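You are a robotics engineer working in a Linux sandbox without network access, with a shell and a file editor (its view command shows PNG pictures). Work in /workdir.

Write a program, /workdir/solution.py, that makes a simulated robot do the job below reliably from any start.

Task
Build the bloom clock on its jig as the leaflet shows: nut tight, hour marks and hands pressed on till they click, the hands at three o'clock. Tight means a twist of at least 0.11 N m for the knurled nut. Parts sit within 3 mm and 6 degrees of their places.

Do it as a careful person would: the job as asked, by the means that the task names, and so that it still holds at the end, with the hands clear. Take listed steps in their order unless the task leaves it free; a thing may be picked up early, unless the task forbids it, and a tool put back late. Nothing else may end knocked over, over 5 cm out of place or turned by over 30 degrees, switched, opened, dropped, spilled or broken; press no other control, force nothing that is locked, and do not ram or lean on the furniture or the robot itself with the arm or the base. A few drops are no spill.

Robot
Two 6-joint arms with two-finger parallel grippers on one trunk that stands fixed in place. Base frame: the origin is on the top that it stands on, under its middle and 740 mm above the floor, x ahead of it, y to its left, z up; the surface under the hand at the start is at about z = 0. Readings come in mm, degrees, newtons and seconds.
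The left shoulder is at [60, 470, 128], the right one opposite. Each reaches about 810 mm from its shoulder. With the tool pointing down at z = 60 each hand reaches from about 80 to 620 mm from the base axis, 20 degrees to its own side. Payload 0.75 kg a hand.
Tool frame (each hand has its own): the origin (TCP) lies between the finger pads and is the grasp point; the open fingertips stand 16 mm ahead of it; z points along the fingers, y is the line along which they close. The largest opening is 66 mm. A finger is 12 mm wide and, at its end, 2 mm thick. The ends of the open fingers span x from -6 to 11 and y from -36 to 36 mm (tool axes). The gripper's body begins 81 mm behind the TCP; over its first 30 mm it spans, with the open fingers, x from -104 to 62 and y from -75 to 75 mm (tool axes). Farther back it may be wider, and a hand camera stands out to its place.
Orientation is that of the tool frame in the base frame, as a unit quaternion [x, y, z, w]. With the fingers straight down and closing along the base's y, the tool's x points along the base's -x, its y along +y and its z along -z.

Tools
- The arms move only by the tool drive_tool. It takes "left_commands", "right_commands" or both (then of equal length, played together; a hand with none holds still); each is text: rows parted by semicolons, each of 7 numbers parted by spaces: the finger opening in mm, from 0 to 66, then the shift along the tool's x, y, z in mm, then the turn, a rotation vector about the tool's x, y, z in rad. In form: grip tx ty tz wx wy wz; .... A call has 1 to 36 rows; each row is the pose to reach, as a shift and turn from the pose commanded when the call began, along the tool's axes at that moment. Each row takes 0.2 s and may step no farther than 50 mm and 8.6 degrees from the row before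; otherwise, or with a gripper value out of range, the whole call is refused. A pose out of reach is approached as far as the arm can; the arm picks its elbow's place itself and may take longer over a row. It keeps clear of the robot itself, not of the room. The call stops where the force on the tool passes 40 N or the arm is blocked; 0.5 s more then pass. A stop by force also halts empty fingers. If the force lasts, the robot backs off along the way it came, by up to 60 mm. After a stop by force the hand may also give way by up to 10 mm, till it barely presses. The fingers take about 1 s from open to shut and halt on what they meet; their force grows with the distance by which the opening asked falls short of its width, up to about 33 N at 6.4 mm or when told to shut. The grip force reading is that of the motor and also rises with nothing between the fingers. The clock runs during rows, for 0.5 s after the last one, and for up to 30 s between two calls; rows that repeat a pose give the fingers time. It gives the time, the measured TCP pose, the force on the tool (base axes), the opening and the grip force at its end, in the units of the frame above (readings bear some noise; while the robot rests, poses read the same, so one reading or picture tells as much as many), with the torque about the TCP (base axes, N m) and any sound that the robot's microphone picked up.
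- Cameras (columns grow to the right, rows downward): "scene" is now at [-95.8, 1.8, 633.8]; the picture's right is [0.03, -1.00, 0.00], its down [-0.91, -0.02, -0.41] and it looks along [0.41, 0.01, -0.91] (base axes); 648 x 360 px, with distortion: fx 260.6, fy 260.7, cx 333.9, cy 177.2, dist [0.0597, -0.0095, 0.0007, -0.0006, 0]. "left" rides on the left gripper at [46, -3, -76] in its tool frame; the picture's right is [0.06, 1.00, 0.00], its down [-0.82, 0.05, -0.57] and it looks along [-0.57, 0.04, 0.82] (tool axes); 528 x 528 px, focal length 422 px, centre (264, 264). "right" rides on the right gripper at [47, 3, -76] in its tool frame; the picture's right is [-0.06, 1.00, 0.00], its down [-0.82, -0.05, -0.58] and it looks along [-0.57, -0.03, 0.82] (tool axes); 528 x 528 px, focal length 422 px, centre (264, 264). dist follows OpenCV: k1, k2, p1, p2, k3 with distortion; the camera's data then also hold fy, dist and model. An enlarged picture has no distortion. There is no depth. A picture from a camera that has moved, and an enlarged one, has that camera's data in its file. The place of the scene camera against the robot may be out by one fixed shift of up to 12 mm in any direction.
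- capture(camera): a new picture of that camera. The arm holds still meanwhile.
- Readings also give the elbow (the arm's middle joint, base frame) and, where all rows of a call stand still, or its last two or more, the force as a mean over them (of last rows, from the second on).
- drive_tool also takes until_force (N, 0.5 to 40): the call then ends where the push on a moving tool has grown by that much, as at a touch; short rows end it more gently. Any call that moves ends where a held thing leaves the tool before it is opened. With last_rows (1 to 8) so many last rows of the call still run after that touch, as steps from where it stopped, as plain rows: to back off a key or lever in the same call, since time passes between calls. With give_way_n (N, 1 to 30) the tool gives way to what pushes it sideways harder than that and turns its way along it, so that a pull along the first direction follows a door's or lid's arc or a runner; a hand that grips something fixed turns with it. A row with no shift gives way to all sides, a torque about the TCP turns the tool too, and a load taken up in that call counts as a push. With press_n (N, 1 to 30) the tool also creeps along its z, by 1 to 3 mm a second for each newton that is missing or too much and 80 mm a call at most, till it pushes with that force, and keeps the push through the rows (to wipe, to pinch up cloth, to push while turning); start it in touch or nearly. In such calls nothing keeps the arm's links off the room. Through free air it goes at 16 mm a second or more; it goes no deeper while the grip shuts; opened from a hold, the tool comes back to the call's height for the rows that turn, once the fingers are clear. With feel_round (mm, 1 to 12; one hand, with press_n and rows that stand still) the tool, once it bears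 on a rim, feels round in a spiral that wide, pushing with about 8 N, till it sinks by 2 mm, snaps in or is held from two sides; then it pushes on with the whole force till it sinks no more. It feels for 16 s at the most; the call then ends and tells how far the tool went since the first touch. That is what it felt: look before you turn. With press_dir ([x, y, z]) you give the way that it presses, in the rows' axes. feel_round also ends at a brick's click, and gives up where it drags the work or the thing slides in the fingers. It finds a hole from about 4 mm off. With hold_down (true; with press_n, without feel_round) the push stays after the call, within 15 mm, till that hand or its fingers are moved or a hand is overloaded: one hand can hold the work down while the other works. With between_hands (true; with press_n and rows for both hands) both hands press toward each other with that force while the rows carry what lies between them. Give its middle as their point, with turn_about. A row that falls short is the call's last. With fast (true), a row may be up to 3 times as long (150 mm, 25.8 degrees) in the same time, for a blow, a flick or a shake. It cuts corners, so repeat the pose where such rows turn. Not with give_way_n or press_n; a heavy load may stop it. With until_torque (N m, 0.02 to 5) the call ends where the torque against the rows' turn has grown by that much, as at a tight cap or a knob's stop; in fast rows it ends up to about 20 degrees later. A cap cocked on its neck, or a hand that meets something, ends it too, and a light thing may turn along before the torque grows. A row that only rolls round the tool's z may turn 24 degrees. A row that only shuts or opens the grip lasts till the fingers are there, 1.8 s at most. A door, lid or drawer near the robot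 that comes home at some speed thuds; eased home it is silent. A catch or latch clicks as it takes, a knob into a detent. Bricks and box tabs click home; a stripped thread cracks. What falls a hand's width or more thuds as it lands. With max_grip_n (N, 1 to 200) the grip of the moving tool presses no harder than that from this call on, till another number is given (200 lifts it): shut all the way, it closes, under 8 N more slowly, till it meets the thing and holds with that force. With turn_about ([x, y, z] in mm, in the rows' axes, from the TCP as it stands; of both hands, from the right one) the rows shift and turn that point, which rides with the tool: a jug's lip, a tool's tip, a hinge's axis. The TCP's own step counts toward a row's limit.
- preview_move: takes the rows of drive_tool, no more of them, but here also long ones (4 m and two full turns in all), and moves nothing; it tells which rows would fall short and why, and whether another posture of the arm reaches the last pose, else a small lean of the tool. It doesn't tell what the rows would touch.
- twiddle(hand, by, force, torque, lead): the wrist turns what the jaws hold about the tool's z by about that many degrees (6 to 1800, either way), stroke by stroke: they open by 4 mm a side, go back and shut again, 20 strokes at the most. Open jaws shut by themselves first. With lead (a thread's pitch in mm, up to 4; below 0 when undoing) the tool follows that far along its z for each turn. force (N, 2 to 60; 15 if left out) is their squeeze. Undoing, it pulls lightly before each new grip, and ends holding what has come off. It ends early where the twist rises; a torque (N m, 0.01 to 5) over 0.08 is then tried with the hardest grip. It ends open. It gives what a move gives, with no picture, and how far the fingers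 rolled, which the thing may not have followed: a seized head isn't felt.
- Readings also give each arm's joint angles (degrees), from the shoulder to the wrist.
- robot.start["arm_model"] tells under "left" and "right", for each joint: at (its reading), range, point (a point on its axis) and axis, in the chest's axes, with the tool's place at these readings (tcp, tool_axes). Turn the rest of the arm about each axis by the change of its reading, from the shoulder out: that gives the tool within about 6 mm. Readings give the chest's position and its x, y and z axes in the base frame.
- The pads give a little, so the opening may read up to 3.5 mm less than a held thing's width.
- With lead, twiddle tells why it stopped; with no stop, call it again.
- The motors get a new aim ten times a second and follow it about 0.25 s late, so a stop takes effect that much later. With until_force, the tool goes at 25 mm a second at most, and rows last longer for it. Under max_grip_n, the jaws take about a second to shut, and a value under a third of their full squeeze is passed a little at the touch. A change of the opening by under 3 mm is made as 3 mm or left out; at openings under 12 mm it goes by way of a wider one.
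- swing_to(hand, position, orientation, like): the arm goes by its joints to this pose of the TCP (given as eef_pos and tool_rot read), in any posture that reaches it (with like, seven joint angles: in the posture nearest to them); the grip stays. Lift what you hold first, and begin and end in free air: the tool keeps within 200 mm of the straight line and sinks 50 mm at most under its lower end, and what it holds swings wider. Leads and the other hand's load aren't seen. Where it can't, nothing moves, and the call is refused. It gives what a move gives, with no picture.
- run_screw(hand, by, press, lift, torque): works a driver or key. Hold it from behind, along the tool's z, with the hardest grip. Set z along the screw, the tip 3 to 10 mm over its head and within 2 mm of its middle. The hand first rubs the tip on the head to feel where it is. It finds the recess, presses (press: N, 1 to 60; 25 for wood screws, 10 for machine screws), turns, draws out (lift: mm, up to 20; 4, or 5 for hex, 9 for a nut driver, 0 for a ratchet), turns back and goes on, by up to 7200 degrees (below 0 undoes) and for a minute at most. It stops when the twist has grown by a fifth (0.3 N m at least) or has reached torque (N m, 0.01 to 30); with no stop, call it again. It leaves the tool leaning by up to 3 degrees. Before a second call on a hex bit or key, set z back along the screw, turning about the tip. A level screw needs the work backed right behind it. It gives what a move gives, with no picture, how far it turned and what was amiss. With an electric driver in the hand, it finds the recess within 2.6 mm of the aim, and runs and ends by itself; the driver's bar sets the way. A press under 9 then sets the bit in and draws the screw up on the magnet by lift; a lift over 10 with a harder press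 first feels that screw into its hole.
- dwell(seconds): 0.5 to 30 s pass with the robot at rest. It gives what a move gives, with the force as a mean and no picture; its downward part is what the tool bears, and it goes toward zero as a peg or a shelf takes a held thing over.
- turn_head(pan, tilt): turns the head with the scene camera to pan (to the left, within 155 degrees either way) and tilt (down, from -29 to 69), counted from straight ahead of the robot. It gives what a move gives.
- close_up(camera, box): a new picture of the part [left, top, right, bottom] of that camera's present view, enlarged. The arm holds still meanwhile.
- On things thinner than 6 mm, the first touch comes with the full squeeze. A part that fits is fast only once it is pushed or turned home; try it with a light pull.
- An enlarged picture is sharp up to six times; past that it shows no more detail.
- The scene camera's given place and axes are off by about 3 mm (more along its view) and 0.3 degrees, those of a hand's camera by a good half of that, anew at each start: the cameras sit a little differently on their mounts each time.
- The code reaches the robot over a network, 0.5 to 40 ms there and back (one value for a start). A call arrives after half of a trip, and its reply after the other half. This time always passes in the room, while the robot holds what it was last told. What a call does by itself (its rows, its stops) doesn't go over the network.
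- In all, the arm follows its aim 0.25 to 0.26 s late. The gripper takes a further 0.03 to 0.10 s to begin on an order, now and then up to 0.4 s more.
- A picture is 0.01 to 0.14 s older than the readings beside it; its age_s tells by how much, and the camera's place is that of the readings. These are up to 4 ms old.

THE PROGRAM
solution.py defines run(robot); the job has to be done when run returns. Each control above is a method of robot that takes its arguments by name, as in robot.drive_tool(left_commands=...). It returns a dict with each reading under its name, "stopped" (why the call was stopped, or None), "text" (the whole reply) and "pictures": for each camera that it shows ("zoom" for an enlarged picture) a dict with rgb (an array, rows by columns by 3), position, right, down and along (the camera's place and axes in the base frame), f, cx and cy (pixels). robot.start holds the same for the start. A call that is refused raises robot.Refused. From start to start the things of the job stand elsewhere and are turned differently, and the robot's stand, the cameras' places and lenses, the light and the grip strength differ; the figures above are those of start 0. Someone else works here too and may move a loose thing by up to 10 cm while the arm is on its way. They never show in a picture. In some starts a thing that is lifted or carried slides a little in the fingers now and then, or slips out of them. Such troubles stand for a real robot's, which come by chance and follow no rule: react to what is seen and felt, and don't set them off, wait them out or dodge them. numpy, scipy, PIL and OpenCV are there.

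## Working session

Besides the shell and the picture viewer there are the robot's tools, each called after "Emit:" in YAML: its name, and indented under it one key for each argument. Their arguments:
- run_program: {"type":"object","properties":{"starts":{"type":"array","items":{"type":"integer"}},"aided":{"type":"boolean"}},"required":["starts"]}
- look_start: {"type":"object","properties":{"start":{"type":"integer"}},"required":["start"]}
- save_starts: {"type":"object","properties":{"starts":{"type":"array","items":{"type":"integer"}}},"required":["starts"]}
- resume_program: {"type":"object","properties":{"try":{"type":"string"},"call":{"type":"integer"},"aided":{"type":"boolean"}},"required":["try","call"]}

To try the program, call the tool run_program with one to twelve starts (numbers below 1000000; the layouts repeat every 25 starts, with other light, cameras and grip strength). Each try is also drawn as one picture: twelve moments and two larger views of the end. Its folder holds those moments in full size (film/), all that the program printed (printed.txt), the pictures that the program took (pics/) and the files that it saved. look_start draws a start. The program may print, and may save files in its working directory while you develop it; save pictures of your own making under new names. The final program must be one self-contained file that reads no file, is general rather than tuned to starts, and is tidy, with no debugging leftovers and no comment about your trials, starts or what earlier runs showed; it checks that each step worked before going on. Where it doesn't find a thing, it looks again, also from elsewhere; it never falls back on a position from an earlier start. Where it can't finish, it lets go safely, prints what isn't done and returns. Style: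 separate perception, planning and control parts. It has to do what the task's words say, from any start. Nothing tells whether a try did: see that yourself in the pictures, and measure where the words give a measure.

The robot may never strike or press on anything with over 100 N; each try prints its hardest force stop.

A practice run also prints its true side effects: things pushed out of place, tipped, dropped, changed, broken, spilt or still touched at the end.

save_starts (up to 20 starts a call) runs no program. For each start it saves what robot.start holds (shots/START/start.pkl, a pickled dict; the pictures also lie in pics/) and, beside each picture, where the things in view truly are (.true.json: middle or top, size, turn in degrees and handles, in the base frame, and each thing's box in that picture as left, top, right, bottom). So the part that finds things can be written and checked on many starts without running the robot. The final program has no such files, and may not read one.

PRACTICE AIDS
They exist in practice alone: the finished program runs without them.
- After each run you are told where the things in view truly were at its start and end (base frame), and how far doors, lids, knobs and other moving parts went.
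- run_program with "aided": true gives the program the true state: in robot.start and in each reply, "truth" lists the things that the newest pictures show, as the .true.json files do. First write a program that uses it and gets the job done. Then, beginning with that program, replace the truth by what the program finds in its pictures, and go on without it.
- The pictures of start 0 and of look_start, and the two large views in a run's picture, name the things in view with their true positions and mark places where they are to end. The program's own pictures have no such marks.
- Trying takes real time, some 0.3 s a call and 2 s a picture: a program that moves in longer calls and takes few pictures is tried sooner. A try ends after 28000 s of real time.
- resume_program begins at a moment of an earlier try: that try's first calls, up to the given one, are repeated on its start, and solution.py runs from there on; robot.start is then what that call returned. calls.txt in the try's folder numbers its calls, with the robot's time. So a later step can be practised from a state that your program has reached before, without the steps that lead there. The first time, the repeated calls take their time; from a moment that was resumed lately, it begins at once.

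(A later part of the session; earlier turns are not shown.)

```bash
cd /workdir; cat src/q_hand*; 
```

```text
# ======================================================================================
# Control: taking and placing parts with one hand
# ======================================================================================

class Hand:
    """Picks parts up and sets them down, measuring them with its own camera on the way."""

    def __init__(self, rig, side):
        self.rig, self.side, self.arm, self.bench = rig, side, rig.arms[side], rig.bench
        self.held = None

    @property
    def part(self):
        """The held part in the base frame."""
        return Part(self.held.kind, self.arm.tool @ self.held.frame)

    def hold(self, part):
        self.held = squared(Part(part.kind, inverse(self.arm.tool) @ part.frame))

    def height_over(self, seat):
        return self.part.frame[2, 3] - seat[2, 3]

    def travel(self, joints):
        self.rig.make_way(self.arm)
        self.rig.travel(self.arm, joints, self.held)

    def close_view(self, point, radius):
        view = self.rig.cameras.close(self.side, point, radius)
        for body in bodies_of(self.held.kind) if self.held is not None else ():
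            view.cover(apply(self.part.frame, body))
        return view

    def look_past(self, point, radius, locate):
        """Locates something round a point beyond the held part; where it does not show, the hand looks from elsewhere."""
        arm = self.arm
        for tool in peeks(arm.tool, point):
            with suppress(Trouble):
                return locate(self.close_view(point, radius))
            joints = posture(arm.base, tool)
            if joints is not None and clearance(self.bench.solids(), arm.base, joints, arm.opening, self.held, 5) > 3:
                self.travel(joints)
                self.measure_held()
        return locate(self.close_view(point, radius))

    def view_of(self, part, spare):
        centre = centre_of(part)
        return self.rig.cameras.close(self.side, centre, np.linalg.norm(corners_of(part) - centre, axis=1).max() + spare)

    def come_to(self, tool, opening):
        """Brings the hand to a pose; tells whether there is a way."""
        self.arm.grip = opening
        try:
            self.travel(posture(self.arm.base, tool))
        except NoWay:
            return False
        return True

    def look_at(self, point, distance, avoid=(), best_pitch=0):
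        """Brings the camera to where it sees a point; tells whether there is such a place."""
        looks = (tool for _, tool in plan_looks(self.bench.solids(), self.arm.base, point, distance, 50, avoid, best_pitch))
        return any(self.come_to(tool, 50.0) for tool in islice(filter(self.arm.reaches, looks), 3))

    def side_views(self, point):
        """Pictures of a point under the face, each from another place."""
        for tool in filter(self.arm.reaches, plan_side_looks(self.bench.solids(), self.arm.base, self.bench.jig)):
            if self.come_to(tool, WIDE_OPEN):
                yield self.close_view(point, 55)

    def examine(self, part):
        """How a loose part lies, as seen from near by; None if it is not made out. What is fitted does not count."""
        sights, views, found = [], [], None
        while found is None and len(views) < 2 and self.look_at(centre_of(part), 185, sights):
            sights.append(self.arm.tool[:3, :3] @ SIGHT)
            views.append(self.view_of(part, 12))
            for other in self.bench.fitted:
                if other.kind in MARKS and flat_distance(middle_of(other), middle_of(part)) < 60:
                    views[-1].paint_over(corners_of(other), (100, 100, 100), int(views[-1].scale(middle_of(other))))
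            found = measure_loose(views, part)
            trace("examine", views[-1], found, part=part)
        return None if found is None or self.bench.is_fitted(found) else found

    def pick(self, part, grasps):
        """Takes a part by the first of some grasps that can be had, and lifts it clear; tells whether there was one."""
        arm = self.arm
        grasps = islice((grasp for _, grasp in grasps if arm.reaches(part.frame @ grasp.tool)), 3)
        grasp = next((grasp for grasp in grasps if self.come_to(backed(part.frame @ grasp.tool, HOVER), grasp.opening)), None)
        if grasp is None:
            return False
        view = self.view_of(part, 6)
        seen = measure_again(view, part)
        trace("hover", view, seen, part=part, lean=angle_between(arm.tool[:3, 2], -UP), pitch=angle_between(grasp.tool[:3, 2], -UP))
        self.bench.replace(part, None)
        if seen is None:
            raise Trouble(f"the {part.kind} is no longer where it was")
        tool = seen.frame @ grasp.tool
        arm.slide(backed(tool, 3))
        arm.settle(FINGERTIPS, apply(tool, FINGERTIPS), 0.45, (-0.7, 0.7), tool[:3, 2])
        self.hold(seen)
        arm.set_grip(0, GRIPS[part.kind].squeeze)
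        trace("gripped", None, None, opening=arm.opening, off=apply(inverse(tool) @ arm.tool, FINGERTIPS) - FINGERTIPS)
        arm.slide(lifted(arm.base, arm.tool))
        return True

    def measure_held(self):
        """Finds out how the part lies between the fingers; tells whether that is about as was thought."""
        part = self.part
        if not -4.5 < self.arm.opening - width_of(self.held) < 2:
            raise Trouble(f"the {part.kind} is not between the fingers")
        view = self.view_of(part, 8)
        seen = measure_in_fingers(view, part, self.arm.tool[:3, 1])
        trace("held", view, seen, part=part)
        if seen is None:
            raise Trouble(f"the {part.kind} has slipped")
        self.hold(seen)
        change = inverse(part.frame) @ self.part.frame
        return np.linalg.norm(change[:3, 3]) < 2 and turn_size(change) < 4

    def seat_among(self, seats):
        """The best of some seats for the part as it is held, if it can be brought to any."""
        return plan_seating(self.bench.solids(), self.arm.base, self.held, seats, 0.8)[1]

    def hover(self, seats):
        """Carries the part to over the best of some seats, and tells which that is."""
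        seat = self.seat_among(seats)
        if seat is None:
            raise Trouble(f"the {self.held.kind} can't be brought to its place as it is held")
        self.travel(posture(self.arm.base, hover_over(seat @ inverse(self.held.frame), GATES[self.held.kind][0][0] + 14)))
        return seat

    def set_down(self, seats):
        """Lays the part on the table."""
        seat = self.hover(seats)
        with suppress(Trouble):
            self.measure_held()
        self.arm.slide(shifted(seat @ inverse(self.held.frame), 4 * UP))
        self.arm.sink(max(self.height_over(seat), 0))
        part = self.let_go()
        self.bench.loose.append(resting(part.kind, middle_of(part), 0, part.frame[:3, :3]))

    def lower(self, seat):
        """Threads the part into or onto what takes it, and lets it down as far as it goes without force."""
        arm, kind = self.arm, self.held.kind
        # What the camera judges least well is how far away a thing is, so further tries aim beyond and short.
        for beyond in (0.0, 0.6, -0.6):
            if self.thread(seat, shifted(seat, beyond * unit(arm.tool[:3, :3] @ SIGHT * [1, 1, 0]))):
                return
            arm.slide(shifted(arm.tool, 4 * UP))
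            if not self.measure_held():
                break
        raise Trouble(f"the {kind} does not go into its place")

    def thread(self, seat, goal):
        """Brings the part true over a goal at each gate on the way to its seat; tells whether it has then gone in."""
        gates = GATES[self.held.kind]
        for height, within in gates:
            if self.height_over(seat) > height or height == gates[-1][0]:
                self.arm.slide(shifted(goal @ inverse(self.held.frame), (height + 3) * UP))
                self.arm.settle(self.held.frame[:3, 3], goal[:3, 3] + height * UP, within, (0.6, 6))
        return self.ease_in(seat)

    def ease_in(self, seat):
        """Lets the part down by short steps, and shakes it where it sticks; tells whether it has gone in."""
        kind, shakes = self.held.kind, [0.9, 0.5]
        gate, rest, clicks = GATES[kind][-1][0], LOOSE_HEIGHT[kind], self.rig.link.clicks
        for _ in range(10):
            before = self.height_over(seat)
            step = before - max(min(before, gate) - 5, rest - 1.5)
            self.arm.sink(step)
            trace("sunk", None, None, off=self.part.frame[:3, 3] - seat[:3, 3])
            if kind in PRESSED and self.rig.link.clicks > clicks:
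                return True
            if flat_distance(self.part.frame[:3, 3], seat[:3, 3]) > 2.2:
                return False
            if self.height_over(seat) < rest + 1.3:
                return True
            if self.height_over(seat) > before - step + 2.2:
                if not shakes:
                    break
                self.arm.shake(shakes.pop())
        return kind in PRESSED and self.height_over(seat) < gate - 2.4

    def press_in(self, seat, clicks):
        """Presses the held part down, no harder than it takes to hear one more click than so many.

        A clock hand can't be turned once it has clicked, so it is pressed only while the fingers hold it true.
        """
        kind = self.held.kind
        for force in (10, 15, 20):
            if self.rig.link.clicks > clicks or kind in BLADE_LENGTH and self.height_over(seat) < -1:
                return
            if kind in BLADE_LENGTH:
                self.measure_held()
                if off_the_hour(self.part, seat) > 2:
                    raise Trouble(f"the {kind} has turned in the fingers")
            self.arm.push(self.held.frame[:3, 3], force, 2.0)

    def tap(self, part, clicks):
        """Presses with the fingertips on the top of a part that is not held."""
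        arm, top = self.arm, apply(part.frame, height_of(part.kind) * UP)
        arm.grip = 7.0 if part.kind in BORE else 2.0
        tool = plan_tap(self.bench.solids(self.bench.fitted[-1:]), arm.base, top, arm.grip)
        self.travel(posture(arm.base, shifted(tool, HOVER * UP)))
        arm.slide(shifted(tool, 4 * UP))
        arm.settle(FINGER_CORNER, top, 0.5, (0.6, 8))
        arm.sink(apply(arm.tool, FINGER_CORNER)[2] - top[2] + 1)
        trace("tap", None, None, off=apply(arm.tool, FINGER_CORNER) - top, opening=arm.opening)
        for force in (15, 22, 28):
            if self.rig.link.clicks <= clicks:
                arm.push(FINGER_CORNER, force, 2.0)
        arm.slide(shifted(arm.tool, HOVER * UP))

    def see_seated(self, part):
        """A part that should be in its seat, as it is seen from near by; None if it is not there."""
        sights, seen = [], None
        while seen is None and len(sights) < 3 and self.look_at(middle_of(part), 170, sights):
            sights.append(self.arm.tool[:3, :3] @ SIGHT)
            view = self.view_of(part, 8)
            seen = measure_seated(view, part)
            trace("seated", view, seen, part=part)
        return seen

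    def let_go(self, pressed=False):
        """Opens the fingers and draws back; gives the part as it was left.

        A part that is pressed in is let go while the hand still bears on it, so that it is not pulled out again.
        """
        part, width, self.held = self.part, width_of(self.held), None
        if not pressed:
            self.arm.relax()
        self.arm.set_grip(min(max(self.arm.opening, width) + RELEASE, WIDE_OPEN))
        self.draw_back()
        return part

    def stand_over(self, nut, roll):
        """Brings the open fingers, straight down, to over the nut."""
        arm, point = self.arm, nut.frame[:3, 3]
        joints = posture(arm.base, pose(point + (HOVER + FINGERTIP_Z) * UP, tool_turn(heading(point - arm.base[:3, 3]))))
        arm.grip = GRIPS["nut"].width + RELEASE
        self.travel(joints if joints is None else np.r_[joints[:5], roll])

    def draw_back(self):
        self.arm.slide(backed(self.arm.tool, HOVER))

    def grip_nut(self, nut, roll):
        """Takes hold of the nut on its thread, with the wrist at a roll; gives the nut as it is seen."""
        arm = self.arm
        arm.roll_to(roll)
        view = self.view_of(nut, 6)
        seen = measure_part(view, ways_to_ride(nut), 4, 1.0, held=True)
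        trace("nut", view, seen, part=nut)
        if seen is None:
            raise Trouble("the nut is not to be seen on its thread")
        tips = seen.frame[:3, 3] + 3.5 * UP
        if np.linalg.norm(apply(arm.tool, FINGERTIP_Z * UP) - tips) > 5:
            arm.slide(pose(tips + (FINGERTIP_Z + 2) * UP, arm.tool[:3, :3]))
        arm.settle(FINGERTIP_Z * UP, tips, 0.5, (-0.8, 0.8), UP)
        arm.set_grip(0)
        return seen

    def turn_nut(self, nut, seat):
        """Gives the nut one stroke, and gives it and whether it is tight.

        If it stops low on its thread, it is on the face and gets the final twist; if high, it binds and is turned back.
        """
        arm, tight = self.arm, False
        nut = self.grip_nut(nut, -150)
        place, (*stance, begun) = arm.tool[:3, 3], arm.joints
        arm.drive([arm.bearing_down(1.5)])
        try:
            arm.roll_to(150, until_torque=0.07)
        except Stopped:
            # A hand that gives way after a stop takes the clock along, which then has to be set back.
            if np.linalg.norm(arm.tool[:3, 3] - place) > 2.5:
                arm.follow([np.r_[stance, arm.joints[5]]], 3)
                trace("set back", None, None, off=arm.tool[:3, 3] - place)
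            height = nut.frame[2, 3] - seat[2, 3] - (arm.joints[5] - begun) / 360 * THREAD_PITCH
            trace("met", None, None, h=height)
            if height < LOOSE_HEIGHT["nut"] / 2:
                arm.drive([arm.bearing_down(1.0)])
                tight = arm.twist(NUT_TWIST) > 0.85 * NUT_TWIST
            else:
                arm.roll_to(max(arm.aim[5] - 120, -165))
        return self.release_nut(nut, arm.joints[5] - begun), tight

    def undo_nut(self, nut):
        """Undoes the nut by half a turn, and gives it as it then sits."""
        nut = self.grip_nut(nut, 90)
        self.arm.roll_to(-90)
        return self.release_nut(nut, -180)

    def reseat(self, nut, seat, skew):
        """Lifts the clock by its tight nut, and lets the movement, which is so far askew, square into its seat.

        If it does not go in, it is put back as it was.
        """
        arm = self.arm
        foot = self.grip_nut(nut, 0).frame[:3, 3] - SEAT_HEIGHT["nut"] * UP
        self.hold(Part("movement", pose(foot, seat[:3, :3] @ rot_z(skew))))
        try:
            for turn in (0, 3, -3, 45 * np.sign(skew)):
                goal = seat @ pose(rotation=rot_z(turn))
                arm.slide(shifted(arm.tool, (15 - self.height_over(seat)) * UP))
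                arm.slide(shifted(goal @ inverse(self.held.frame), 15 * UP))
                if self.thread(seat, goal):
                    return
            raise Trouble("the movement does not go square into its nest")
        finally:
            self.let_go()

    def release_nut(self, nut, turned):
        self.arm.relax()
        self.arm.set_grip(GRIPS["nut"].width + RELEASE)
        return Part("nut", shifted(nut.frame, -turned / 360 * THREAD_PITCH * UP))

    def recover(self):
        """Gets clear after a mishap, and finds out whether anything is still between the fingers."""
        arm = self.arm
        if self.held is None and arm.grip == 0:
            arm.set_grip(min(arm.opening + RELEASE + 3, WIDE_OPEN))
        if arm.tool[2, 3] < 150:
            arm.follow([raised(arm.base, arm.joints, arm.tool[2, 3] + 45)], 10)
        if self.held is not None and arm.opening < 2:
            self.held = None
            arm.set_grip(30)
```

```bash
cd /workdir; cat src/s_job*; 
```

```text
# ======================================================================================
# The job
# ======================================================================================

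class Supply:
    """Finds the loose parts and gets them into the right hand."""

    def __init__(self, rig, hands):
        self.rig, self.bench, self.hands, self.hand = rig, rig.bench, hands, hands[0]

    @property
    def eye(self):
        return self.rig.cameras.present("scene").eye

    def examined(self, part):
        """A loose part as it is known from a close look; None if nothing is made out there."""
        if self.bench.is_examined(part):
            return part
        hand = self.hand if flat_distance(part.frame[:3, 3], self.hand.arm.base[:3, 3]) < 660 else self.hands[1]
        found = hand.examine(part)
        self.bench.replace(part, found)
        return found

    def surveyed(self, kind):
        """What the scene camera takes for parts of a kind; what seems to be of another size comes last."""
        self.rig.survey()
        return sorted((part for part in self.bench.loose if family(part.kind) == family(kind)), key=lambda part: part.kind != kind)

    def searched(self, kind):
        """What the hands' cameras, going over the bench, take for further parts of a kind."""
        for y, x in product((-200, -380, -20, 160, -520), (150, 330, 480)):
            hand = self.hands[y > 100]
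            if hand.look_at(np.array([x, y, 70.0]), 240, best_pitch=30):
                view = overhead([self.rig.cameras.whole(hand.side)], BENCH_LOW, BENCH_HIGH, 1.5)
                found = [part for part in find_parts(view, self.bench) if family(part.kind) == family(kind)]
                trace("search", None, None, at=[x, y], n=len(found))
                yield from (part for part in found if flat_distance(part.frame[:3, 3], view.eye) < view.eye[2]
                            and not any(same_part(part, known) for known in self.bench.loose))

    def relay(self, part, seats):
        """Lays a part that can't go straight to a seat where it can; tells whether that was possible."""
        stops = plan_stopovers(self.bench, self.eye, self.hand.arm.base, part.kind, seats, [part])
        for hand in self.hands:
            if hand.pick(part, plan_grasps(self.bench.solids([part]), hand.arm.base, part, stops, final=False)):
                hand.measure_held()
                hand.set_down(stops)
                return True
        return False

    def move_aside(self, part):
        """Takes a part in any way and lays it on a free spot, as upright as may be; tells whether that was possible."""
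        for hand in self.hands:
            if hand.pick(part, plan_rough_grasps(self.bench.solids([part]), hand.arm.base, part)):
                trace("aside", None, None, p=part.frame[:3, 3], axis=part.frame[:3, 2])
                self.put_away(hand)
                return True
        return False

    def make_room(self, part):
        """Moves an awkward part aside, or else one of its neighbours; tells whether that was possible."""
        near = sorted(self.bench.loose, key=lambda other: flat_distance(middle_of(other), middle_of(part)))
        near = (self.examined(other) for other in near if flat_distance(middle_of(other), middle_of(part)) < 75)
        return any(other is not None and self.move_aside(other) for other in near)

    def take(self, kind, seats):
        """Picks a part up, or else lays one more handily."""
        for look in (self.surveyed, self.surveyed, self.searched):
            awkward = []
            for part in map(self.examined, look(kind)):
                if part is not None and part.kind == kind:
                    if self.hand.pick(part, plan_grasps(self.bench.solids([part]), self.hand.arm.base, part, seats)):
                        self.hand.measure_held()
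                        return
                    awkward.append(part)
                    trace("awkward", None, None, p=part.frame[:3, 3], axis=part.frame[:3, 2])
                    if look == self.searched:
                        break
            if any(self.relay(part, seats) for part in awkward) or any(self.make_room(part) for part in awkward):
                return
        raise Trouble(f"no {kind} can be taken")

    def bring(self, kind, seats):
        """Gets a part into the hand and over one of some seats, and tells which."""
        hand = self.hand
        for _ in range(8):
            if hand.held is None:
                self.take(kind, seats)
            if hand.held is not None and hand.held.kind == kind and hand.seat_among(seats) is not None:
                seat = hand.hover(seats)
                if hand.measure_held():
                    return seat
            elif hand.held is not None:
                self.put_away(hand)
        raise Trouble(f"the {kind} can't be brought to its place")

    def put_away(self, hand):
        """Lays a held part on a free spot: so that it stays, best of all upright, or else tipped as far upright as may be."""
        things = self.bench.things()
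        seats = [(tilt_of(part.frame) / 15, part.frame) for part in ways_to_rest(hand.held.kind, things, self.eye)]
        if hand.seat_among(seats) is None:
            seats = [(upset(part), part.frame) for part in ways_to_tip(hand.held, things, self.eye)]
        hand.set_down(seats)

    def empty_hands(self):
        for hand in self.hands:
            if hand.held is not None:
                self.put_away(hand)

    def recover(self):
        for hand in self.hands:
            hand.recover()
            if hand.held is not None:
                try:
                    hand.measure_held()
                except Trouble:
                    self.put_away(hand)
            if hand.held is not None and hand is not self.hand:
                self.put_away(hand)


class Job:
    """The steps of the leaflet. Each can be begun anew after a mishap."""

    def __init__(self, robot):
        self.rig = Rig(robot)
        self.bench, self.cameras = self.rig.bench, self.rig.cameras
        self.hand, self.pair = Hand(self.rig, "right"), Pair(self.rig)
        self.supply = Supply(self.rig, [self.hand, Hand(self.rig, "left")])
        self.movement = None
        self.tight = False
        self.clicks = None  # how many had been heard before a part was set in that is not home yet

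    def steps(self):
        marks = [(f"{size} {number + 1}", partial(self.fit_mark, size))
                 for size in ("large mark", "small mark") for number in range(HOUR_SIZE.count(size))]
        return [("finding the kit", self.find_kit), ("movement", self.fit_movement),
                ("washer", self.fit_washer), ("face", self.fit_face), ("nut", self.fit_nut),
                ("screwing the nut down", partial(self.screw_nut, 1.4)), ("tightening the nut", self.tighten_nut),
                ("measuring the face", self.measure_face), *marks, ("hour hand", partial(self.fit_hand, "hour hand", 3)),
                ("minute hand", partial(self.fit_hand, "minute hand", 12)), ("looking the clock over", self.look_over)]

    def recover(self):
        self.pair.recover()
        self.supply.recover()

    def find_kit(self):
        """Surveys the bench, and measures the jig closely."""
        bench = self.bench
        self.rig.set_up()
        if not self.hand.look_at(apply(bench.jig, 52 * UP), 200):
            raise Trouble("there is no place from which to look at the jig")
        view = self.hand.close_view(apply(bench.jig, 30 * UP), 110)
        jig, share, _ = fit_outline([view], jig_outline, bench.jig, (2, 2, 0.5, 0, 0, 1), (3, 1.5, 0.8, 0.4))
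        trace("jig", view, jig, d=jig[:3, 3] - bench.jig[:3, 3], share=share)
        if share < 0.5:
            raise Trouble("the jig is not where it was seen")
        bench.jig = jig

    def bring_to_shaft(self, kind, turn):
        """Lets a part down over the movement's shaft; gives its seat."""
        seat = self.supply.bring(kind, [(0, pose(apply(self.movement, SEAT_HEIGHT[kind] * UP), turn))])
        locate = partial(locate_shaft, movement=self.movement, lowest=SEAT_HEIGHT[kind])
        self.movement = self.hand.look_past(apply(self.movement, 38 * UP), 20, locate)
        seat = pose(apply(self.movement, SEAT_HEIGHT[kind] * UP), seat[:3, :3])
        self.hand.lower(seat)
        return seat

    def leave(self, seat, within):
        """Lets go of a part that is not pressed on, and makes sure that it lies in its seat."""
        part = Part(self.hand.let_go().kind, seat)
        view = self.hand.view_of(part, 6)
        seen = measure_part(view, [part], 4)
        trace("left", view, seen, part=part)
        if seen is None or flat_distance(seen.frame[:3, 3], seat[:3, 3]) > within:
            raise Trouble(f"the {part.kind} does not lie in its place")
        self.bench.fitted.append(seen)

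    def fit_movement(self):
        seat = self.supply.bring("movement", [(0, pose([*self.bench.jig[:2, 3], NEST_FLOOR], self.bench.jig[:3, :3]))])
        self.hand.lower(seat)
        self.leave(seat, 2.5)
        self.movement = self.bench.fitted[-1].frame

    def fit_washer(self):
        self.leave(self.bring_to_shaft("washer", np.eye(3)), 2.5)

    def fit_face(self):
        pair, bench = self.pair, self.bench
        self.rig.survey()
        self.rig.find_face()
        shaft = locate_shaft(self.cameras.close("scene", apply(self.movement, 35 * UP), 30), self.movement, FACE_HEIGHT - NEST_FLOOR)
        seat = pose([*shaft[:2, 3], FACE_HEIGHT], bench.jig[:3, :3])
        pair.take(seat)
        pair.lift(FACE_HEIGHT + 60)
        pair.bring_to(shifted(seat, 60 * UP), 5, 20)
        pair.bring_to(shifted(seat, 32 * UP), 0.8)
        pair.bring_to(shifted(seat, 17.5 * UP), 0.5, 4)
        pair.carry(shifted(seat, -1.5 * UP), 3)
        pair.let_go()
        pair.look()
        bench.face = pair.face
        if np.linalg.norm(pair.face[:3, 3] - seat[:3, 3]) > 2.5 or turn_size(inverse(seat) @ pair.face) > 3.5:
            raise Trouble("the face does not lie in its place")
        bench.face = pose([*pair.face[:2, 3], FACE_HEIGHT], rot_z(heading(pair.face[:3, 0])))

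    def fit_nut(self):
        self.leave(shifted(self.bring_to_shaft("nut", np.eye(3)), LOOSE_HEIGHT["nut"] * UP), 3.0)

    def screw_nut(self, gap=-np.inf):
        """Screws the nut down till it is tight, or till no more than a gap is left under it."""
        hand, fitted, seat = self.hand, self.bench.fitted, self.movement @ pose(SEAT_HEIGHT["nut"] * UP)
        hand.stand_over(fitted[-1], -150)
        for _ in range(14):
            fitted[-1], self.tight = hand.turn_nut(fitted[-1], seat)
            if self.tight or fitted[-1].frame[2, 3] < seat[2, 3] + gap:
                hand.draw_back()
                return
        raise Trouble("the nut does not come down")

    def square_face(self):
        """Turns the face square on its shaft, with the nut eased if it is tight."""
        hand, pair, bench = self.hand, self.pair, self.bench
        if self.tight:
            hand.stand_over(bench.fitted[-1], 90)
            bench.fitted[-1], self.tight = hand.undo_nut(bench.fitted[-1]), False
            hand.draw_back()
            self.rig.find_face()
        seat = pose(bench.face[:3, 3], bench.jig[:3, :3])
        pair.take(seat, deepest=-1.0)
        pair.bring_to(seat, 1.0)
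        pair.let_go()

    def is_askew(self):
        """Looks under the face, and tells whether the movement has been turned in its nest."""
        seat = pose(self.movement[:3, 3], self.bench.jig[:3, :3])
        for hand in self.supply.hands:
            for view in hand.side_views(apply(seat, 12 * UP)):
                askew = looks_askew(view, seat)
                if askew is not None:
                    return askew
        raise Trouble("the movement is not to be seen under the face")

    def face_turn(self):
        """Looks at the face, and tells by how much it is turned on the jig."""
        self.rig.find_face()
        return wrap(heading(self.bench.face[:3, 0]) - heading(self.bench.jig[:3, 0]))

    def square_movement(self):
        """Fixes the face on the movement, and turns both the way that leaves the face nearest to square."""
        self.screw_nut()
        if self.is_askew():
            turn, nut = self.face_turn(), self.bench.fitted[-1]
            skew = min((ASKEW, ASKEW + 90), key=lambda skew: abs(turn - skew))
            self.hand.stand_over(nut, 0)
            self.hand.reseat(nut, pose(self.movement[:3, 3], self.bench.jig[:3, :3]), skew)

    def tighten_nut(self):
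        """Tightens the nut on the face, which has to be square before and after; so has the movement, which may ride up."""
        for _ in range(10):
            turn = abs(self.face_turn())
            trace("square", None, None, yaw=heading(self.bench.face[:3, 0]) - heading(self.bench.jig[:3, 0]), z=self.bench.face[2, 3])
            if self.bench.face[2, 3] > FACE_HEIGHT + 4 or (self.tight or turn > 15) and self.is_askew():
                self.square_movement()
            elif turn > (3.0 if self.tight else 2.0):
                self.square_face()
            elif self.tight:
                return
            else:
                self.screw_nut()
        raise Trouble("the face can't be fixed square")

    def measure_face(self):
        """Measures the face anew now that it is fixed, and the arm against it."""
        self.rig.make_way()
        self.rig.calibrate_scene([FACE_HEIGHT])
        self.rig.calibrate(self.hand.arm, 5)
        trace("face", None, None, p=self.bench.face[:3, 3], yaw=heading(self.bench.face[:3, 0]), m=self.movement[:3, 3])
        self.movement = pose([*self.bench.face[:2, 3], NEST_FLOOR], self.movement[:3, :3])

    def set_in(self, seat, clicks):
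        """Presses the held part into its seat, as hard as the grip allows, and lets go of it."""
        hand = self.hand
        try:
            hand.press_in(seat, clicks)
        except Stopped:
            if hand.height_over(seat) > 3:
                raise
        trace("pushed", None, None, off=hand.part.frame[:3, 3] - seat[:3, 3], clicks=self.rig.link.clicks - clicks)
        self.bench.fitted.append(Part(hand.held.kind, seat))
        self.clicks = clicks
        hand.let_go(pressed=True)

    def press_home(self):
        """Presses from above on the part that was set in last, if it has not clicked yet or has come out again."""
        hand, part = self.hand, self.bench.fitted[-1]
        if self.rig.link.clicks <= self.clicks:
            seen = hand.see_seated(part)
            if seen is None or off_the_hour(seen, part.frame) > 2.5:
                self.bench.fitted.pop()
                self.clicks = None
                if seen is not None:
                    hand.pick(seen, plan_grasps(self.bench.solids(), hand.arm.base, seen, [(0, part.frame)]))
                raise Trouble(f"the {part.kind} has not stayed in its place")
            hand.tap(seen, self.clicks)
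        if self.rig.link.clicks <= self.clicks:
            raise Trouble(f"the {part.kind} does not click")
        self.clicks = None

    def fit_mark(self, size):
        if self.clicks is None:
            face = self.bench.face
            holes = {hour: face @ pose(HOUR_HOLES[hour] - MARK_PIN * UP) for hour in range(12) if HOUR_SIZE[hour] == size}
            free = [hole for hole in holes.values() if not any(same_part(Part(size, hole), part) for part in self.bench.fitted)]
            seat = self.supply.bring(size, [(0, hole) for hole in free])
            hour = min(holes, key=lambda hour: flat_distance(holes[hour][:3, 3], seat[:3, 3]))
            hole = self.hand.look_past(apply(face, HOUR_HOLES[hour]), 14, partial(locate_hole, face=face, hour=hour))
            trace("hole", None, None, hour=hour, d=hole - apply(face, HOUR_HOLES[hour]), pitch=angle_between(self.hand.held.frame[:3, 2], -UP))
            seat, clicks = pose(hole - MARK_PIN * UP, seat[:3, :3]), self.rig.link.clicks
            self.hand.lower(seat)
            self.set_in(seat, clicks)
        self.press_home()

    def fit_hand(self, kind, hour):
        if self.clicks is None:
            twelve, clicks = heading(self.bench.face[:3, 0] + self.bench.jig[:3, 0]), self.rig.link.clicks
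            self.set_in(self.bring_to_shaft(kind, rot_z(twelve - 30 * hour)), clicks)
        self.press_home()

    def look_over(self):
        """Takes both arms clear, and makes sure that each mark and each hand is to be seen in its place."""
        self.rig.make_way()
        view = self.cameras.close("scene", self.bench.face[:3, 3], 105)
        for part in (part for part in self.bench.fitted if part.kind in PRESSED):
            seen = measure_seated(view, part)
            trace("over", view if part is self.bench.fitted[-1] else None, seen, part=part)
            seen = seen or self.hand.see_seated(part)
            if seen is None or off_the_hour(seen, part.frame) > 5:
                raise Trouble(f"a {part.kind} is not to be seen in its place")
        self.rig.make_way()
```

```bash
cd /workdir; cat src/m_arm*; cat src/b_dims.py
```

```text
# ======================================================================================
# Control: one arm
# ======================================================================================

class Link:
    """Passes calls on to the robot, and counts the clicks that it hears; the pop of a part that comes out undoes one."""

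    def __init__(self, robot):
        self.robot, self.start, self.clicks = robot, robot.start, 0

    def call(self, name, **arguments):
        try:
            reply = getattr(self.robot, name)(**arguments)
        except self.robot.Refused as refusal:
            raise Trouble(f"the robot refused a call: {refusal}") from None
        sounds = " ".join(line for line in reply["text"].splitlines() if "heard" in line)
        self.clicks += sounds.count("snap") + sounds.count("click") - sounds.count("pop")
        return reply


class Arm:
    """Drives one arm in true coordinates, allowing for its joints' offsets, sag, friction and softness."""

    STIFFNESS = np.array([2.9, 4.6, 6.0, 0.95, 2.15, 0.25])  # N m for each degree that a joint trails its aim
    SAG = np.array([0, 1.67, 0.81, 4.25, 1.17, 0])  # degrees for each metre of lever
    FRICTION = np.array([0.13, 0.41, 0.39, 0.15, 0.21, 0.14])  # degrees that a moving joint trails by
    LOAD_FRICTION = np.array([0, 0.84, 0, 0, 0, 0])  # and so many more for each metre of lever

    def __init__(self, link, side):
        self.link, self.side = link, side
        self.stated_base = self.base = pose(SHOULDER[side])
        self.offsets = np.zeros(6)
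        self.take(link.start)
        self.aim = self.read.copy()
        self.grip = WIDE_OPEN
        self.sticking = np.zeros((2, 6))  # degrees by which each joint has turned out to stick beyond that, either way

    def take(self, reply):
        self.reply = reply
        self.stated = pose(reply[self.side + "_eef_pos"], Rotation.from_quat(reply[self.side + "_tool_rot"]).as_matrix())
        self.read = joints_for(self.stated_base, self.stated)
        self.opening = reply[self.side + "_opening"]

    @property
    def joints(self):
        return self.read + self.offsets

    @property
    def tool(self):
        return tool_pose(self.base, self.joints)

    def aim_for(self, joints, sense=0):
        """The aim that holds true joint angles, or that just brings each joint there in a sense (-1, 0 or 1)."""
        lever = levers(self.base, joints)
        return joints - self.offsets - self.SAG * lever + sense * (self.FRICTION + self.LOAD_FRICTION * np.abs(lever))

    def bias_for(self, joints, point, force):
        """What has to be added to the aim, in a posture, for a point of the tool frame to push with a force."""
        return joint_torques(self.base, joints, apply(tool_pose(self.base, joints), point), force) / self.STIFFNESS

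    def rates(self, point):
        """How a point that rides with the hand moves for a degree of each joint, one row for each."""
        points, axes = joint_axes(self.base, self.joints)
        return np.radians(np.cross(axes, point - points))

    def rows(self, aims):
        back, rows = inverse(tool_pose(self.stated_base, self.aim)), []
        for aim in aims:
            step = back @ tool_pose(self.stated_base, aim)
            rows.append(" ".join(f"{value:.6f}" for value in (self.grip, *step[:3, 3], *np.radians(turn_vector(step[:3, :3])))))
        return "; ".join(rows)

    def reaches(self, tool):
        """Whether the robot lets the hand come to a pose along its axis, with a little to spare; it may not, near its own base."""
        if flat_distance(tool[:3, 3], self.base[:3, 3]) > 260:
            return True
        tool = shifted(tool, 3 * unit((self.base - tool)[:3, 3] * [1, 1, 0]) - 2 * UP)
        way = [joints_for(self.base, backed(tool, distance)) for distance in (2 * HOVER, HOVER, 0)]
        aims = [*np.linspace(self.aim, self.aim_for(raised(self.base, way[0], 200)), 6), *map(self.aim_for, way)]
        return f" {len(aims)} (row" not in self.link.call("preview_move", **{self.side + "_commands": self.rows(aims)})["text"]

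    def drive(self, aims, **options):
        drive_together({self: aims}, **options)

    def rest(self):
        """Makes the place where the arm is its aim, whatever it was told before."""
        self.aim = self.aim_for(self.joints)
        goal = tool_pose(self.stated_base, self.aim)
        self.take(self.link.call("swing_to", hand=self.side, position=goal[:3, 3].tolist(),
                                 orientation=Rotation.from_matrix(goal[:3, :3]).as_quat().tolist(),
                                 like=np.insert(self.aim * JOINT_SENSE[self.side], 2, 0).tolist()))

    def aims_through(self, postures, start=None):
        """Aims that bring the arm through postures, one for each row, and leave it at ease in the last."""
        steps = np.diff([self.joints if start is None else start, *postures], axis=0)
        aims = [self.aim_for(joints, np.clip(step / 0.01, -1, 1)) for joints, step in zip(postures, steps)]
        return aims + aims[-1:] + [self.aim_for(postures[-1])]

    def follow(self, way, stride=42.0):
        """Goes by its joints through some postures, starting and stopping gently at each."""
        postures = []
        for start, end in zip([self.joints, *way], way):
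            length, turn = leg_size(self.base, start, end)
            postures += [start + share * (end - start) for share in gentle_shares(max(length / stride, turn / 7.0))]
        self.drive(self.aims_through(postures))

    def slide(self, goal, stride=8.0):
        """Takes the tool straight to a pose."""
        self.drive(self.aims_through(plan_slide(self.base, self.tool, goal, stride)))

    def jog(self, change, point):
        """Turns some joints by a little and keeps the others still; learns from where a point of the tool frame gets to."""
        before, sense = apply(self.tool, point), np.sign(change)
        goal, turned = self.joints + change, np.flatnonzero(change)
        entries = (sense[turned] > 0).astype(int), turned
        urge = np.zeros(6)
        urge[turned] = sense[turned] * self.sticking[entries]
        self.drive([self.aim_for(goal, sense) + urge] * 2 + [self.aim_for(goal) + urge / 2])
        rates = self.rates(before)[turned]
        lacking = change[turned] - np.linalg.lstsq(rates.T, apply(self.tool, point) - before, rcond=None)[0]
        self.sticking[entries] = np.clip(self.sticking[entries] + 0.6 * sense[turned] * lacking, -0.1, 0.35)

    def settle(self, point, target, within, short, way=None):
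        """Brings a point of the tool frame onto a line through a target, and between two distances short of it.

        Unless another way is given, the line is that along which the shoulder alone moves the point.
        """
        middle, slack = np.mean(short), np.ptp(short) / 2
        for attempt in range(18):
            here = apply(self.tool, point)
            rates = self.rates(here)
            line = unit(rates[1] if way is None else way)
            along = (target - here) @ line - middle
            aside = target - here - (along + middle) * line
            ease = 1 + max(0, attempt - 5) / 10
            along *= abs(along) > slack * ease
            if np.linalg.norm(aside) < within * ease and not along:
                return
            if attempt == 8:
                self.rest()
                continue
            change = np.array([0, along / (rates[1] @ line), 0, 0, 0, 0])
            rates -= np.outer(rates @ line, line)
            self.jog(change + fewest_joints(rates, aside - change @ rates, 0.7 * within), point)
        raise Trouble("an arm does not come to rest where it should")

    def sink(self, depth):
        """Lowers the hand by the shoulder alone; it bears on what it meets with about 1 N for each mm that is left."""
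        aims = [self.bearing_down(share * depth) for share in gentle_shares(depth / 3)]
        self.drive(aims + aims[-1:])

    def shake(self, radius):
        """Takes the hand twice round a small level circle while it bears down lightly."""
        fine = np.array([1, 0, 0, 1, 1, 0])
        turns = circle(radius, 0, 8)[:, :2] @ np.linalg.pinv(self.rates(self.tool[:3, 3])[:, :2] * fine[:, None])
        urge = self.FRICTION * np.clip((turns - np.roll(turns, 1, 0)) / 0.01, -1, 1)
        self.drive(list(self.bearing_down(1.5) + turns + urge) * 2 + [self.bearing_down(1.5)])

    def bearing_down(self, depth):
        """The aim at which the hand follows by so many mm if what it bears on gives way."""
        shoulder = np.eye(6)[1]
        return self.aim_for(self.joints - depth / self.rates(self.tool[:3, 3])[1, 2] * shoulder, shoulder)

    def relax(self):
        self.drive([self.aim_for(self.joints)])

    def push(self, point, force, depth):
        """Pushes down with a point of the tool frame, ever harder up to a force, and eases off."""
        base, bias = self.bearing_down(depth), self.bias_for(self.joints, point, -force * UP)
        self.drive([base + share * bias for share in (0.2, 0.4, 0.6, 0.8, 1, 1, 1, 0.5, 0)])
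        trace("push", None, None, force=force, F=self.reply[self.side + "_wrist_force"], p=apply(self.tool, point))

    def roll_to(self, angle, **options):
        """Rolls the hand about its own axis, to an angle of the last joint."""
        count = int(abs(angle - self.aim[5]) / (12 if options else 22)) + 1
        self.drive([np.r_[self.aim[:5], value] for value in np.linspace(self.aim[5], angle, count + 1)[1:]], **options)

    def twist(self, torque):
        """Rolls on by small steps till the hand twists this hard; gives the hardest twist that it felt."""
        felt = 0.0
        for _ in range(40):
            self.drive([self.aim + max(torque - felt, 0.08) / self.STIFFNESS[5] * np.eye(6)[5]] * 3)
            felt = max(felt, -np.dot(self.reply[self.side + "_ft_torque"], self.tool[:3, 2]))
            trace("twist", None, None, q=self.joints[5], tq=self.reply[self.side + "_ft_torque"])
            if felt >= torque:
                break
        return felt

    def set_grip(self, opening, squeeze=200):
        self.grip = opening
        self.drive([self.aim] * 2, max_grip_n=squeeze)


def short_steps(aims):
    """The same aims for each arm, with more between them wherever a row would be too long."""
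    lines = {arm: np.array([arm.aim, *rows]) for arm, rows in aims.items()}
    sizes = []
    for arm, line in lines.items():
        tools = [tool_pose(arm.stated_base, aim) for aim in line]
        steps = [inverse(before) @ after for before, after in zip(tools, tools[1:])]
        turns = np.where(np.abs(np.diff(line[:, :5], axis=0)).max(1) < 1e-9, 23.0, 8.2)
        sizes.append([max(np.linalg.norm(step[:3, 3]) / 48, turn_size(step) / most) for step, most in zip(steps, turns)])
    counts = np.max(sizes, 0).astype(int) + 1
    return {arm: [aim for before, after, count in zip(line, line[1:], counts) for aim in np.linspace(before, after, count + 1)[1:]]
            for arm, line in lines.items()}


def drive_together(aims, **options):
    """Sends joint aims, one for each row, to one arm or to both."""
    aims = short_steps(aims)
    link, count = next((arm.link, len(rows)) for arm, rows in aims.items())
    for first in range(0, count, 36):
        parts = {arm: rows[first:first + 36] for arm, rows in aims.items()}
        reply = link.call("drive_tool", **{arm.side + "_commands": arm.rows(rows) for arm, rows in parts.items()}, **options)
        for arm, rows in parts.items():
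            arm.take(reply)
            arm.aim = np.array(rows[-1])
        if reply["stopped"] or "out of reach" in reply["text"]:
            for arm in aims:
                arm.rest()
        if reply["stopped"]:
            raise Stopped(f"an arm was stopped: {reply['stopped']}")
# ======================================================================================
# Dimensions of the robot and of the kit
# ======================================================================================

SHOULDER = {"left": np.array([60.0, 470.0, 128.0]), "right": np.array([60.0, -470.0, 128.0])}
JOINT_SENSE = {"left": np.array([-1, 1, 1, -1, 1, -1]), "right": np.ones(6)}
UPPER_ARM = np.array([59.55, 0.0, 300.0])
FOREARM = 300.0
WRIST_TO_TCP = 200.0
# The ranges in which the joints are used; the elbow and the wrist always stay bent.
JOINT_LOW = np.array([-120, -90, 38, -110, 20, -172])
JOINT_HIGH = np.array([150, 66, 168, 110, 120, 172])
# The right elbow's joint has to stay on this side for the upper arm to be clear of the wall.
ELBOW_LEAST_Y = -502.0
WIDE_OPEN = 66.0
CAMERA_PLACE = {"left": np.array([46.44, -2.77, -76.1]), "right": np.array([46.44, 2.77, -76.1])}
FINGERTIP_Z = 16.0
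FINGERTIPS, FINGER_CORNER = np.array([3.45, 0.0, FINGERTIP_Z]), np.array([-1.4, 0.0, FINGERTIP_Z])
# Sections of a finger: height over its end, least and most x, inner and outer y beyond half the opening.
FINGER = np.array([[0, -1.6, 8.5, -0.2, 1.2], [70, -28, 27, 7, 30], [92, -20, 20, 7, 30]])
# The rest of a hand as boxes in its tool frame: rail, camera, bracket, wrist.
HAND_BOXES = [((-42, -78, -105), (30, 78, -74)), ((20, -14, -102), (62, 14, -74)),
              ((-106, -31, -148), (-30, 31, -92)), ((-45, -33, -235), (35, 33, -100))]
LINK_RADIUS = 40.0
# Each arm stands on an eight-sided plate.
FOOT_HALF, FOOT_TOP, COLUMN_RADIUS, COLUMN_TOP = 101.0, 20.0, 80.0, 165.0

# The part of the table on which the kit may lie.
BENCH_LOW, BENCH_HIGH = np.array([-10.0, -660.0]), np.array([680.0, 350.0])
LEAFLET_HALF_WIDTH, LEAFLET_HEIGHT, LEAFLET_LEAN = 215.0, 270.0, 33.0
BOARD_HALF, BOARD_TOP = (57.0, 92.5), 12.0
BOARD_POST = np.array([0.0, -74.5, 0.0])

# The jig's frame lies on the table under its middle, with x toward twelve o'clock.
JIG_RADIUS, JIG_TOP = 95.0, 12.0
JIG_SCREWS = np.array([[0, 62.1, 13.0], [0, -62.1, 13.0]])
POST_CIRCLE, POST_RADIUS, POST_TOP = 84.0, 5.0, 58.8
# The jig is screwed to the bench. In its frame: the wall, and the next work place with the corner of its leaflet.
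WALL_Y, NEIGHBOUR_Y, NEIGHBOUR_LEAFLET = -541.0, 400.0, np.array([165.0, 455.0, 0.0])
NEST_OUTER, NEST_INNER, NEST_GAP, NEST_FLOOR, NEST_TOP = 33.9, 28.75, 14.2, 40.0, 48.5
# The movement also fits with its corners between the nest's brackets; the nut's twist then leaves it turned by so much.
ASKEW = -54.0

FACE_RADIUS = 90.0
FACE_THICKNESS = 6.0
FACE_REST_RADIUS, FACE_REST_TOP = 48.0, 45.0
# The face's frame lies in its painted side, with x toward twelve o'clock.
HOUR_HOLES = np.array([[74 * np.cos(hour * np.pi / 6), -74 * np.sin(hour * np.pi / 6), 0] for hour in range(12)])
RING_RADII = {"large mark": (4.4, 6.0), "small mark": (2.9, 4.5)}
HOUR_SIZE = ["small mark" if hour % 3 else "large mark" for hour in range(12)]

# How pink the painting is near the rim, every half hour from twelve on, as on the leaflet.
PINKNESS = np.array([0, 0, 1, 1, 1, 1, 1, 8, 3, 3, 7, 9, 7, 0, 1, 0, 2, 4, 6, 3, 0, 1, 0, 0])

# A part's frame lies in the middle of its foot, with z up its axis; a clock hand points along x.
Part = namedtuple("Part", "kind frame")
# The round pieces of each part, as (radius, height) of their edges from the foot up.
PIECES = {
    "small mark": [[(1.7, 0), (2.7, 1), (2.7, 5)], [(6.5, 5), (6.5, 12.8), (5.3, 14)]],
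    "large mark": [[(3.2, 0), (4.2, 1), (4.2, 5)], [(9.5, 5), (9.5, 12.8), (8.3, 14)]],
    "washer": [[(12.7, 0), (13, 0.3), (13, 2.7), (12.7, 3)]],
    "nut": [[(10.5, 0), (11, 0.5), (11, 8.5), (10.5, 9)]],
    "hour hand": [[(6.97, 0), (6.97, 7.55), (6.53, 8)]],
    "minute hand": [[(6.97, 0), (6.97, 7.55), (6.53, 8)]],
    "movement": [[(4, 16), (4, 32.7), (3, 34.7)], [(2.5, 34.7), (2.5, 42.6), (1.9, 43.3)], [(1.5, 43.3), (1.5, 49.3), (0.9, 50)]],
}
BORE = {"washer": 4.45, "nut": 4.33, "hour hand": 2.69, "minute hand": 1.67}
NUT_COUNTERSINK = 5.39  # on its underside
BLADE_LENGTH = {"hour hand": 47.0, "minute hand": 66.0}
BLADE_HALF_WIDTH = {"hour hand": 5.45, "minute hand": 4.0}
KIT = {"movement": 1, "washer": 1, "nut": 1, "mark": 12, "hand": 2}
MARKS = ("small mark", "large mark")
ROUND = (*MARKS, "washer", "nut")
PRESSED = (*MARKS, *BLADE_LENGTH)
# Where a part is gripped: its width there, the height of that piece's middle, how far down the fingertips
# may reach, and the squeeze.
Grip = namedtuple("Grip", "width middle lowest squeeze")
GRIPS = {"small mark": Grip(13, 9.5, 6.8, 200), "large mark": Grip(19, 9.5, 6.8, 200), "washer": Grip(26, 1.5, 0.7, 6),
         "nut": Grip(22, 4.5, 2.2, 200), "hour hand": Grip(14, 4, 2.6, 200), "minute hand": Grip(14, 4, 2.6, 200),
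         "movement": Grip(8, 25, 20, 200)}
CASE_HALF, CASE_TOP = 28.0, 16.0
CASE_BOX = np.array([(-CASE_HALF, -CASE_HALF, 0), (CASE_HALF, CASE_HALF, CASE_TOP)])
MARK_PIN = 5.0
# The heights over its seat at which a part meets something that it has to slip into or onto, and how true it must be there.
GATES = {"small mark": [(5.0, 0.35)], "large mark": [(5.0, 0.35)], "movement": [(8.5, 0.35)], "washer": [(34.0, 1.0), (18.7, 0.4)],
         "nut": [(25.0, 1.0), (9.7, 0.4)], "hour hand": [(15.0, 0.6), (8.3, 0.3)], "minute hand": [(7.0, 0.3)]}
# How high over its seat a part comes to rest before it is pressed or screwed on.
LOOSE_HEIGHT = {"small mark": 1.0, "large mark": 1.0, "movement": 0.0, "washer": 0.0, "nut": 6.1, "hour hand": 1.0, "minute hand": 1.0}
# The heights of the seats over the movement's foot.
SEAT_HEIGHT = {"washer": 16.0, "nut": 25.0, "hour hand": 35.0, "minute hand": 43.3}
FACE_HEIGHT = NEST_FLOOR + 25.0
NUT_TWIST, THREAD_PITCH = 0.22, 1.0
WASHER_REST = 21.0
```

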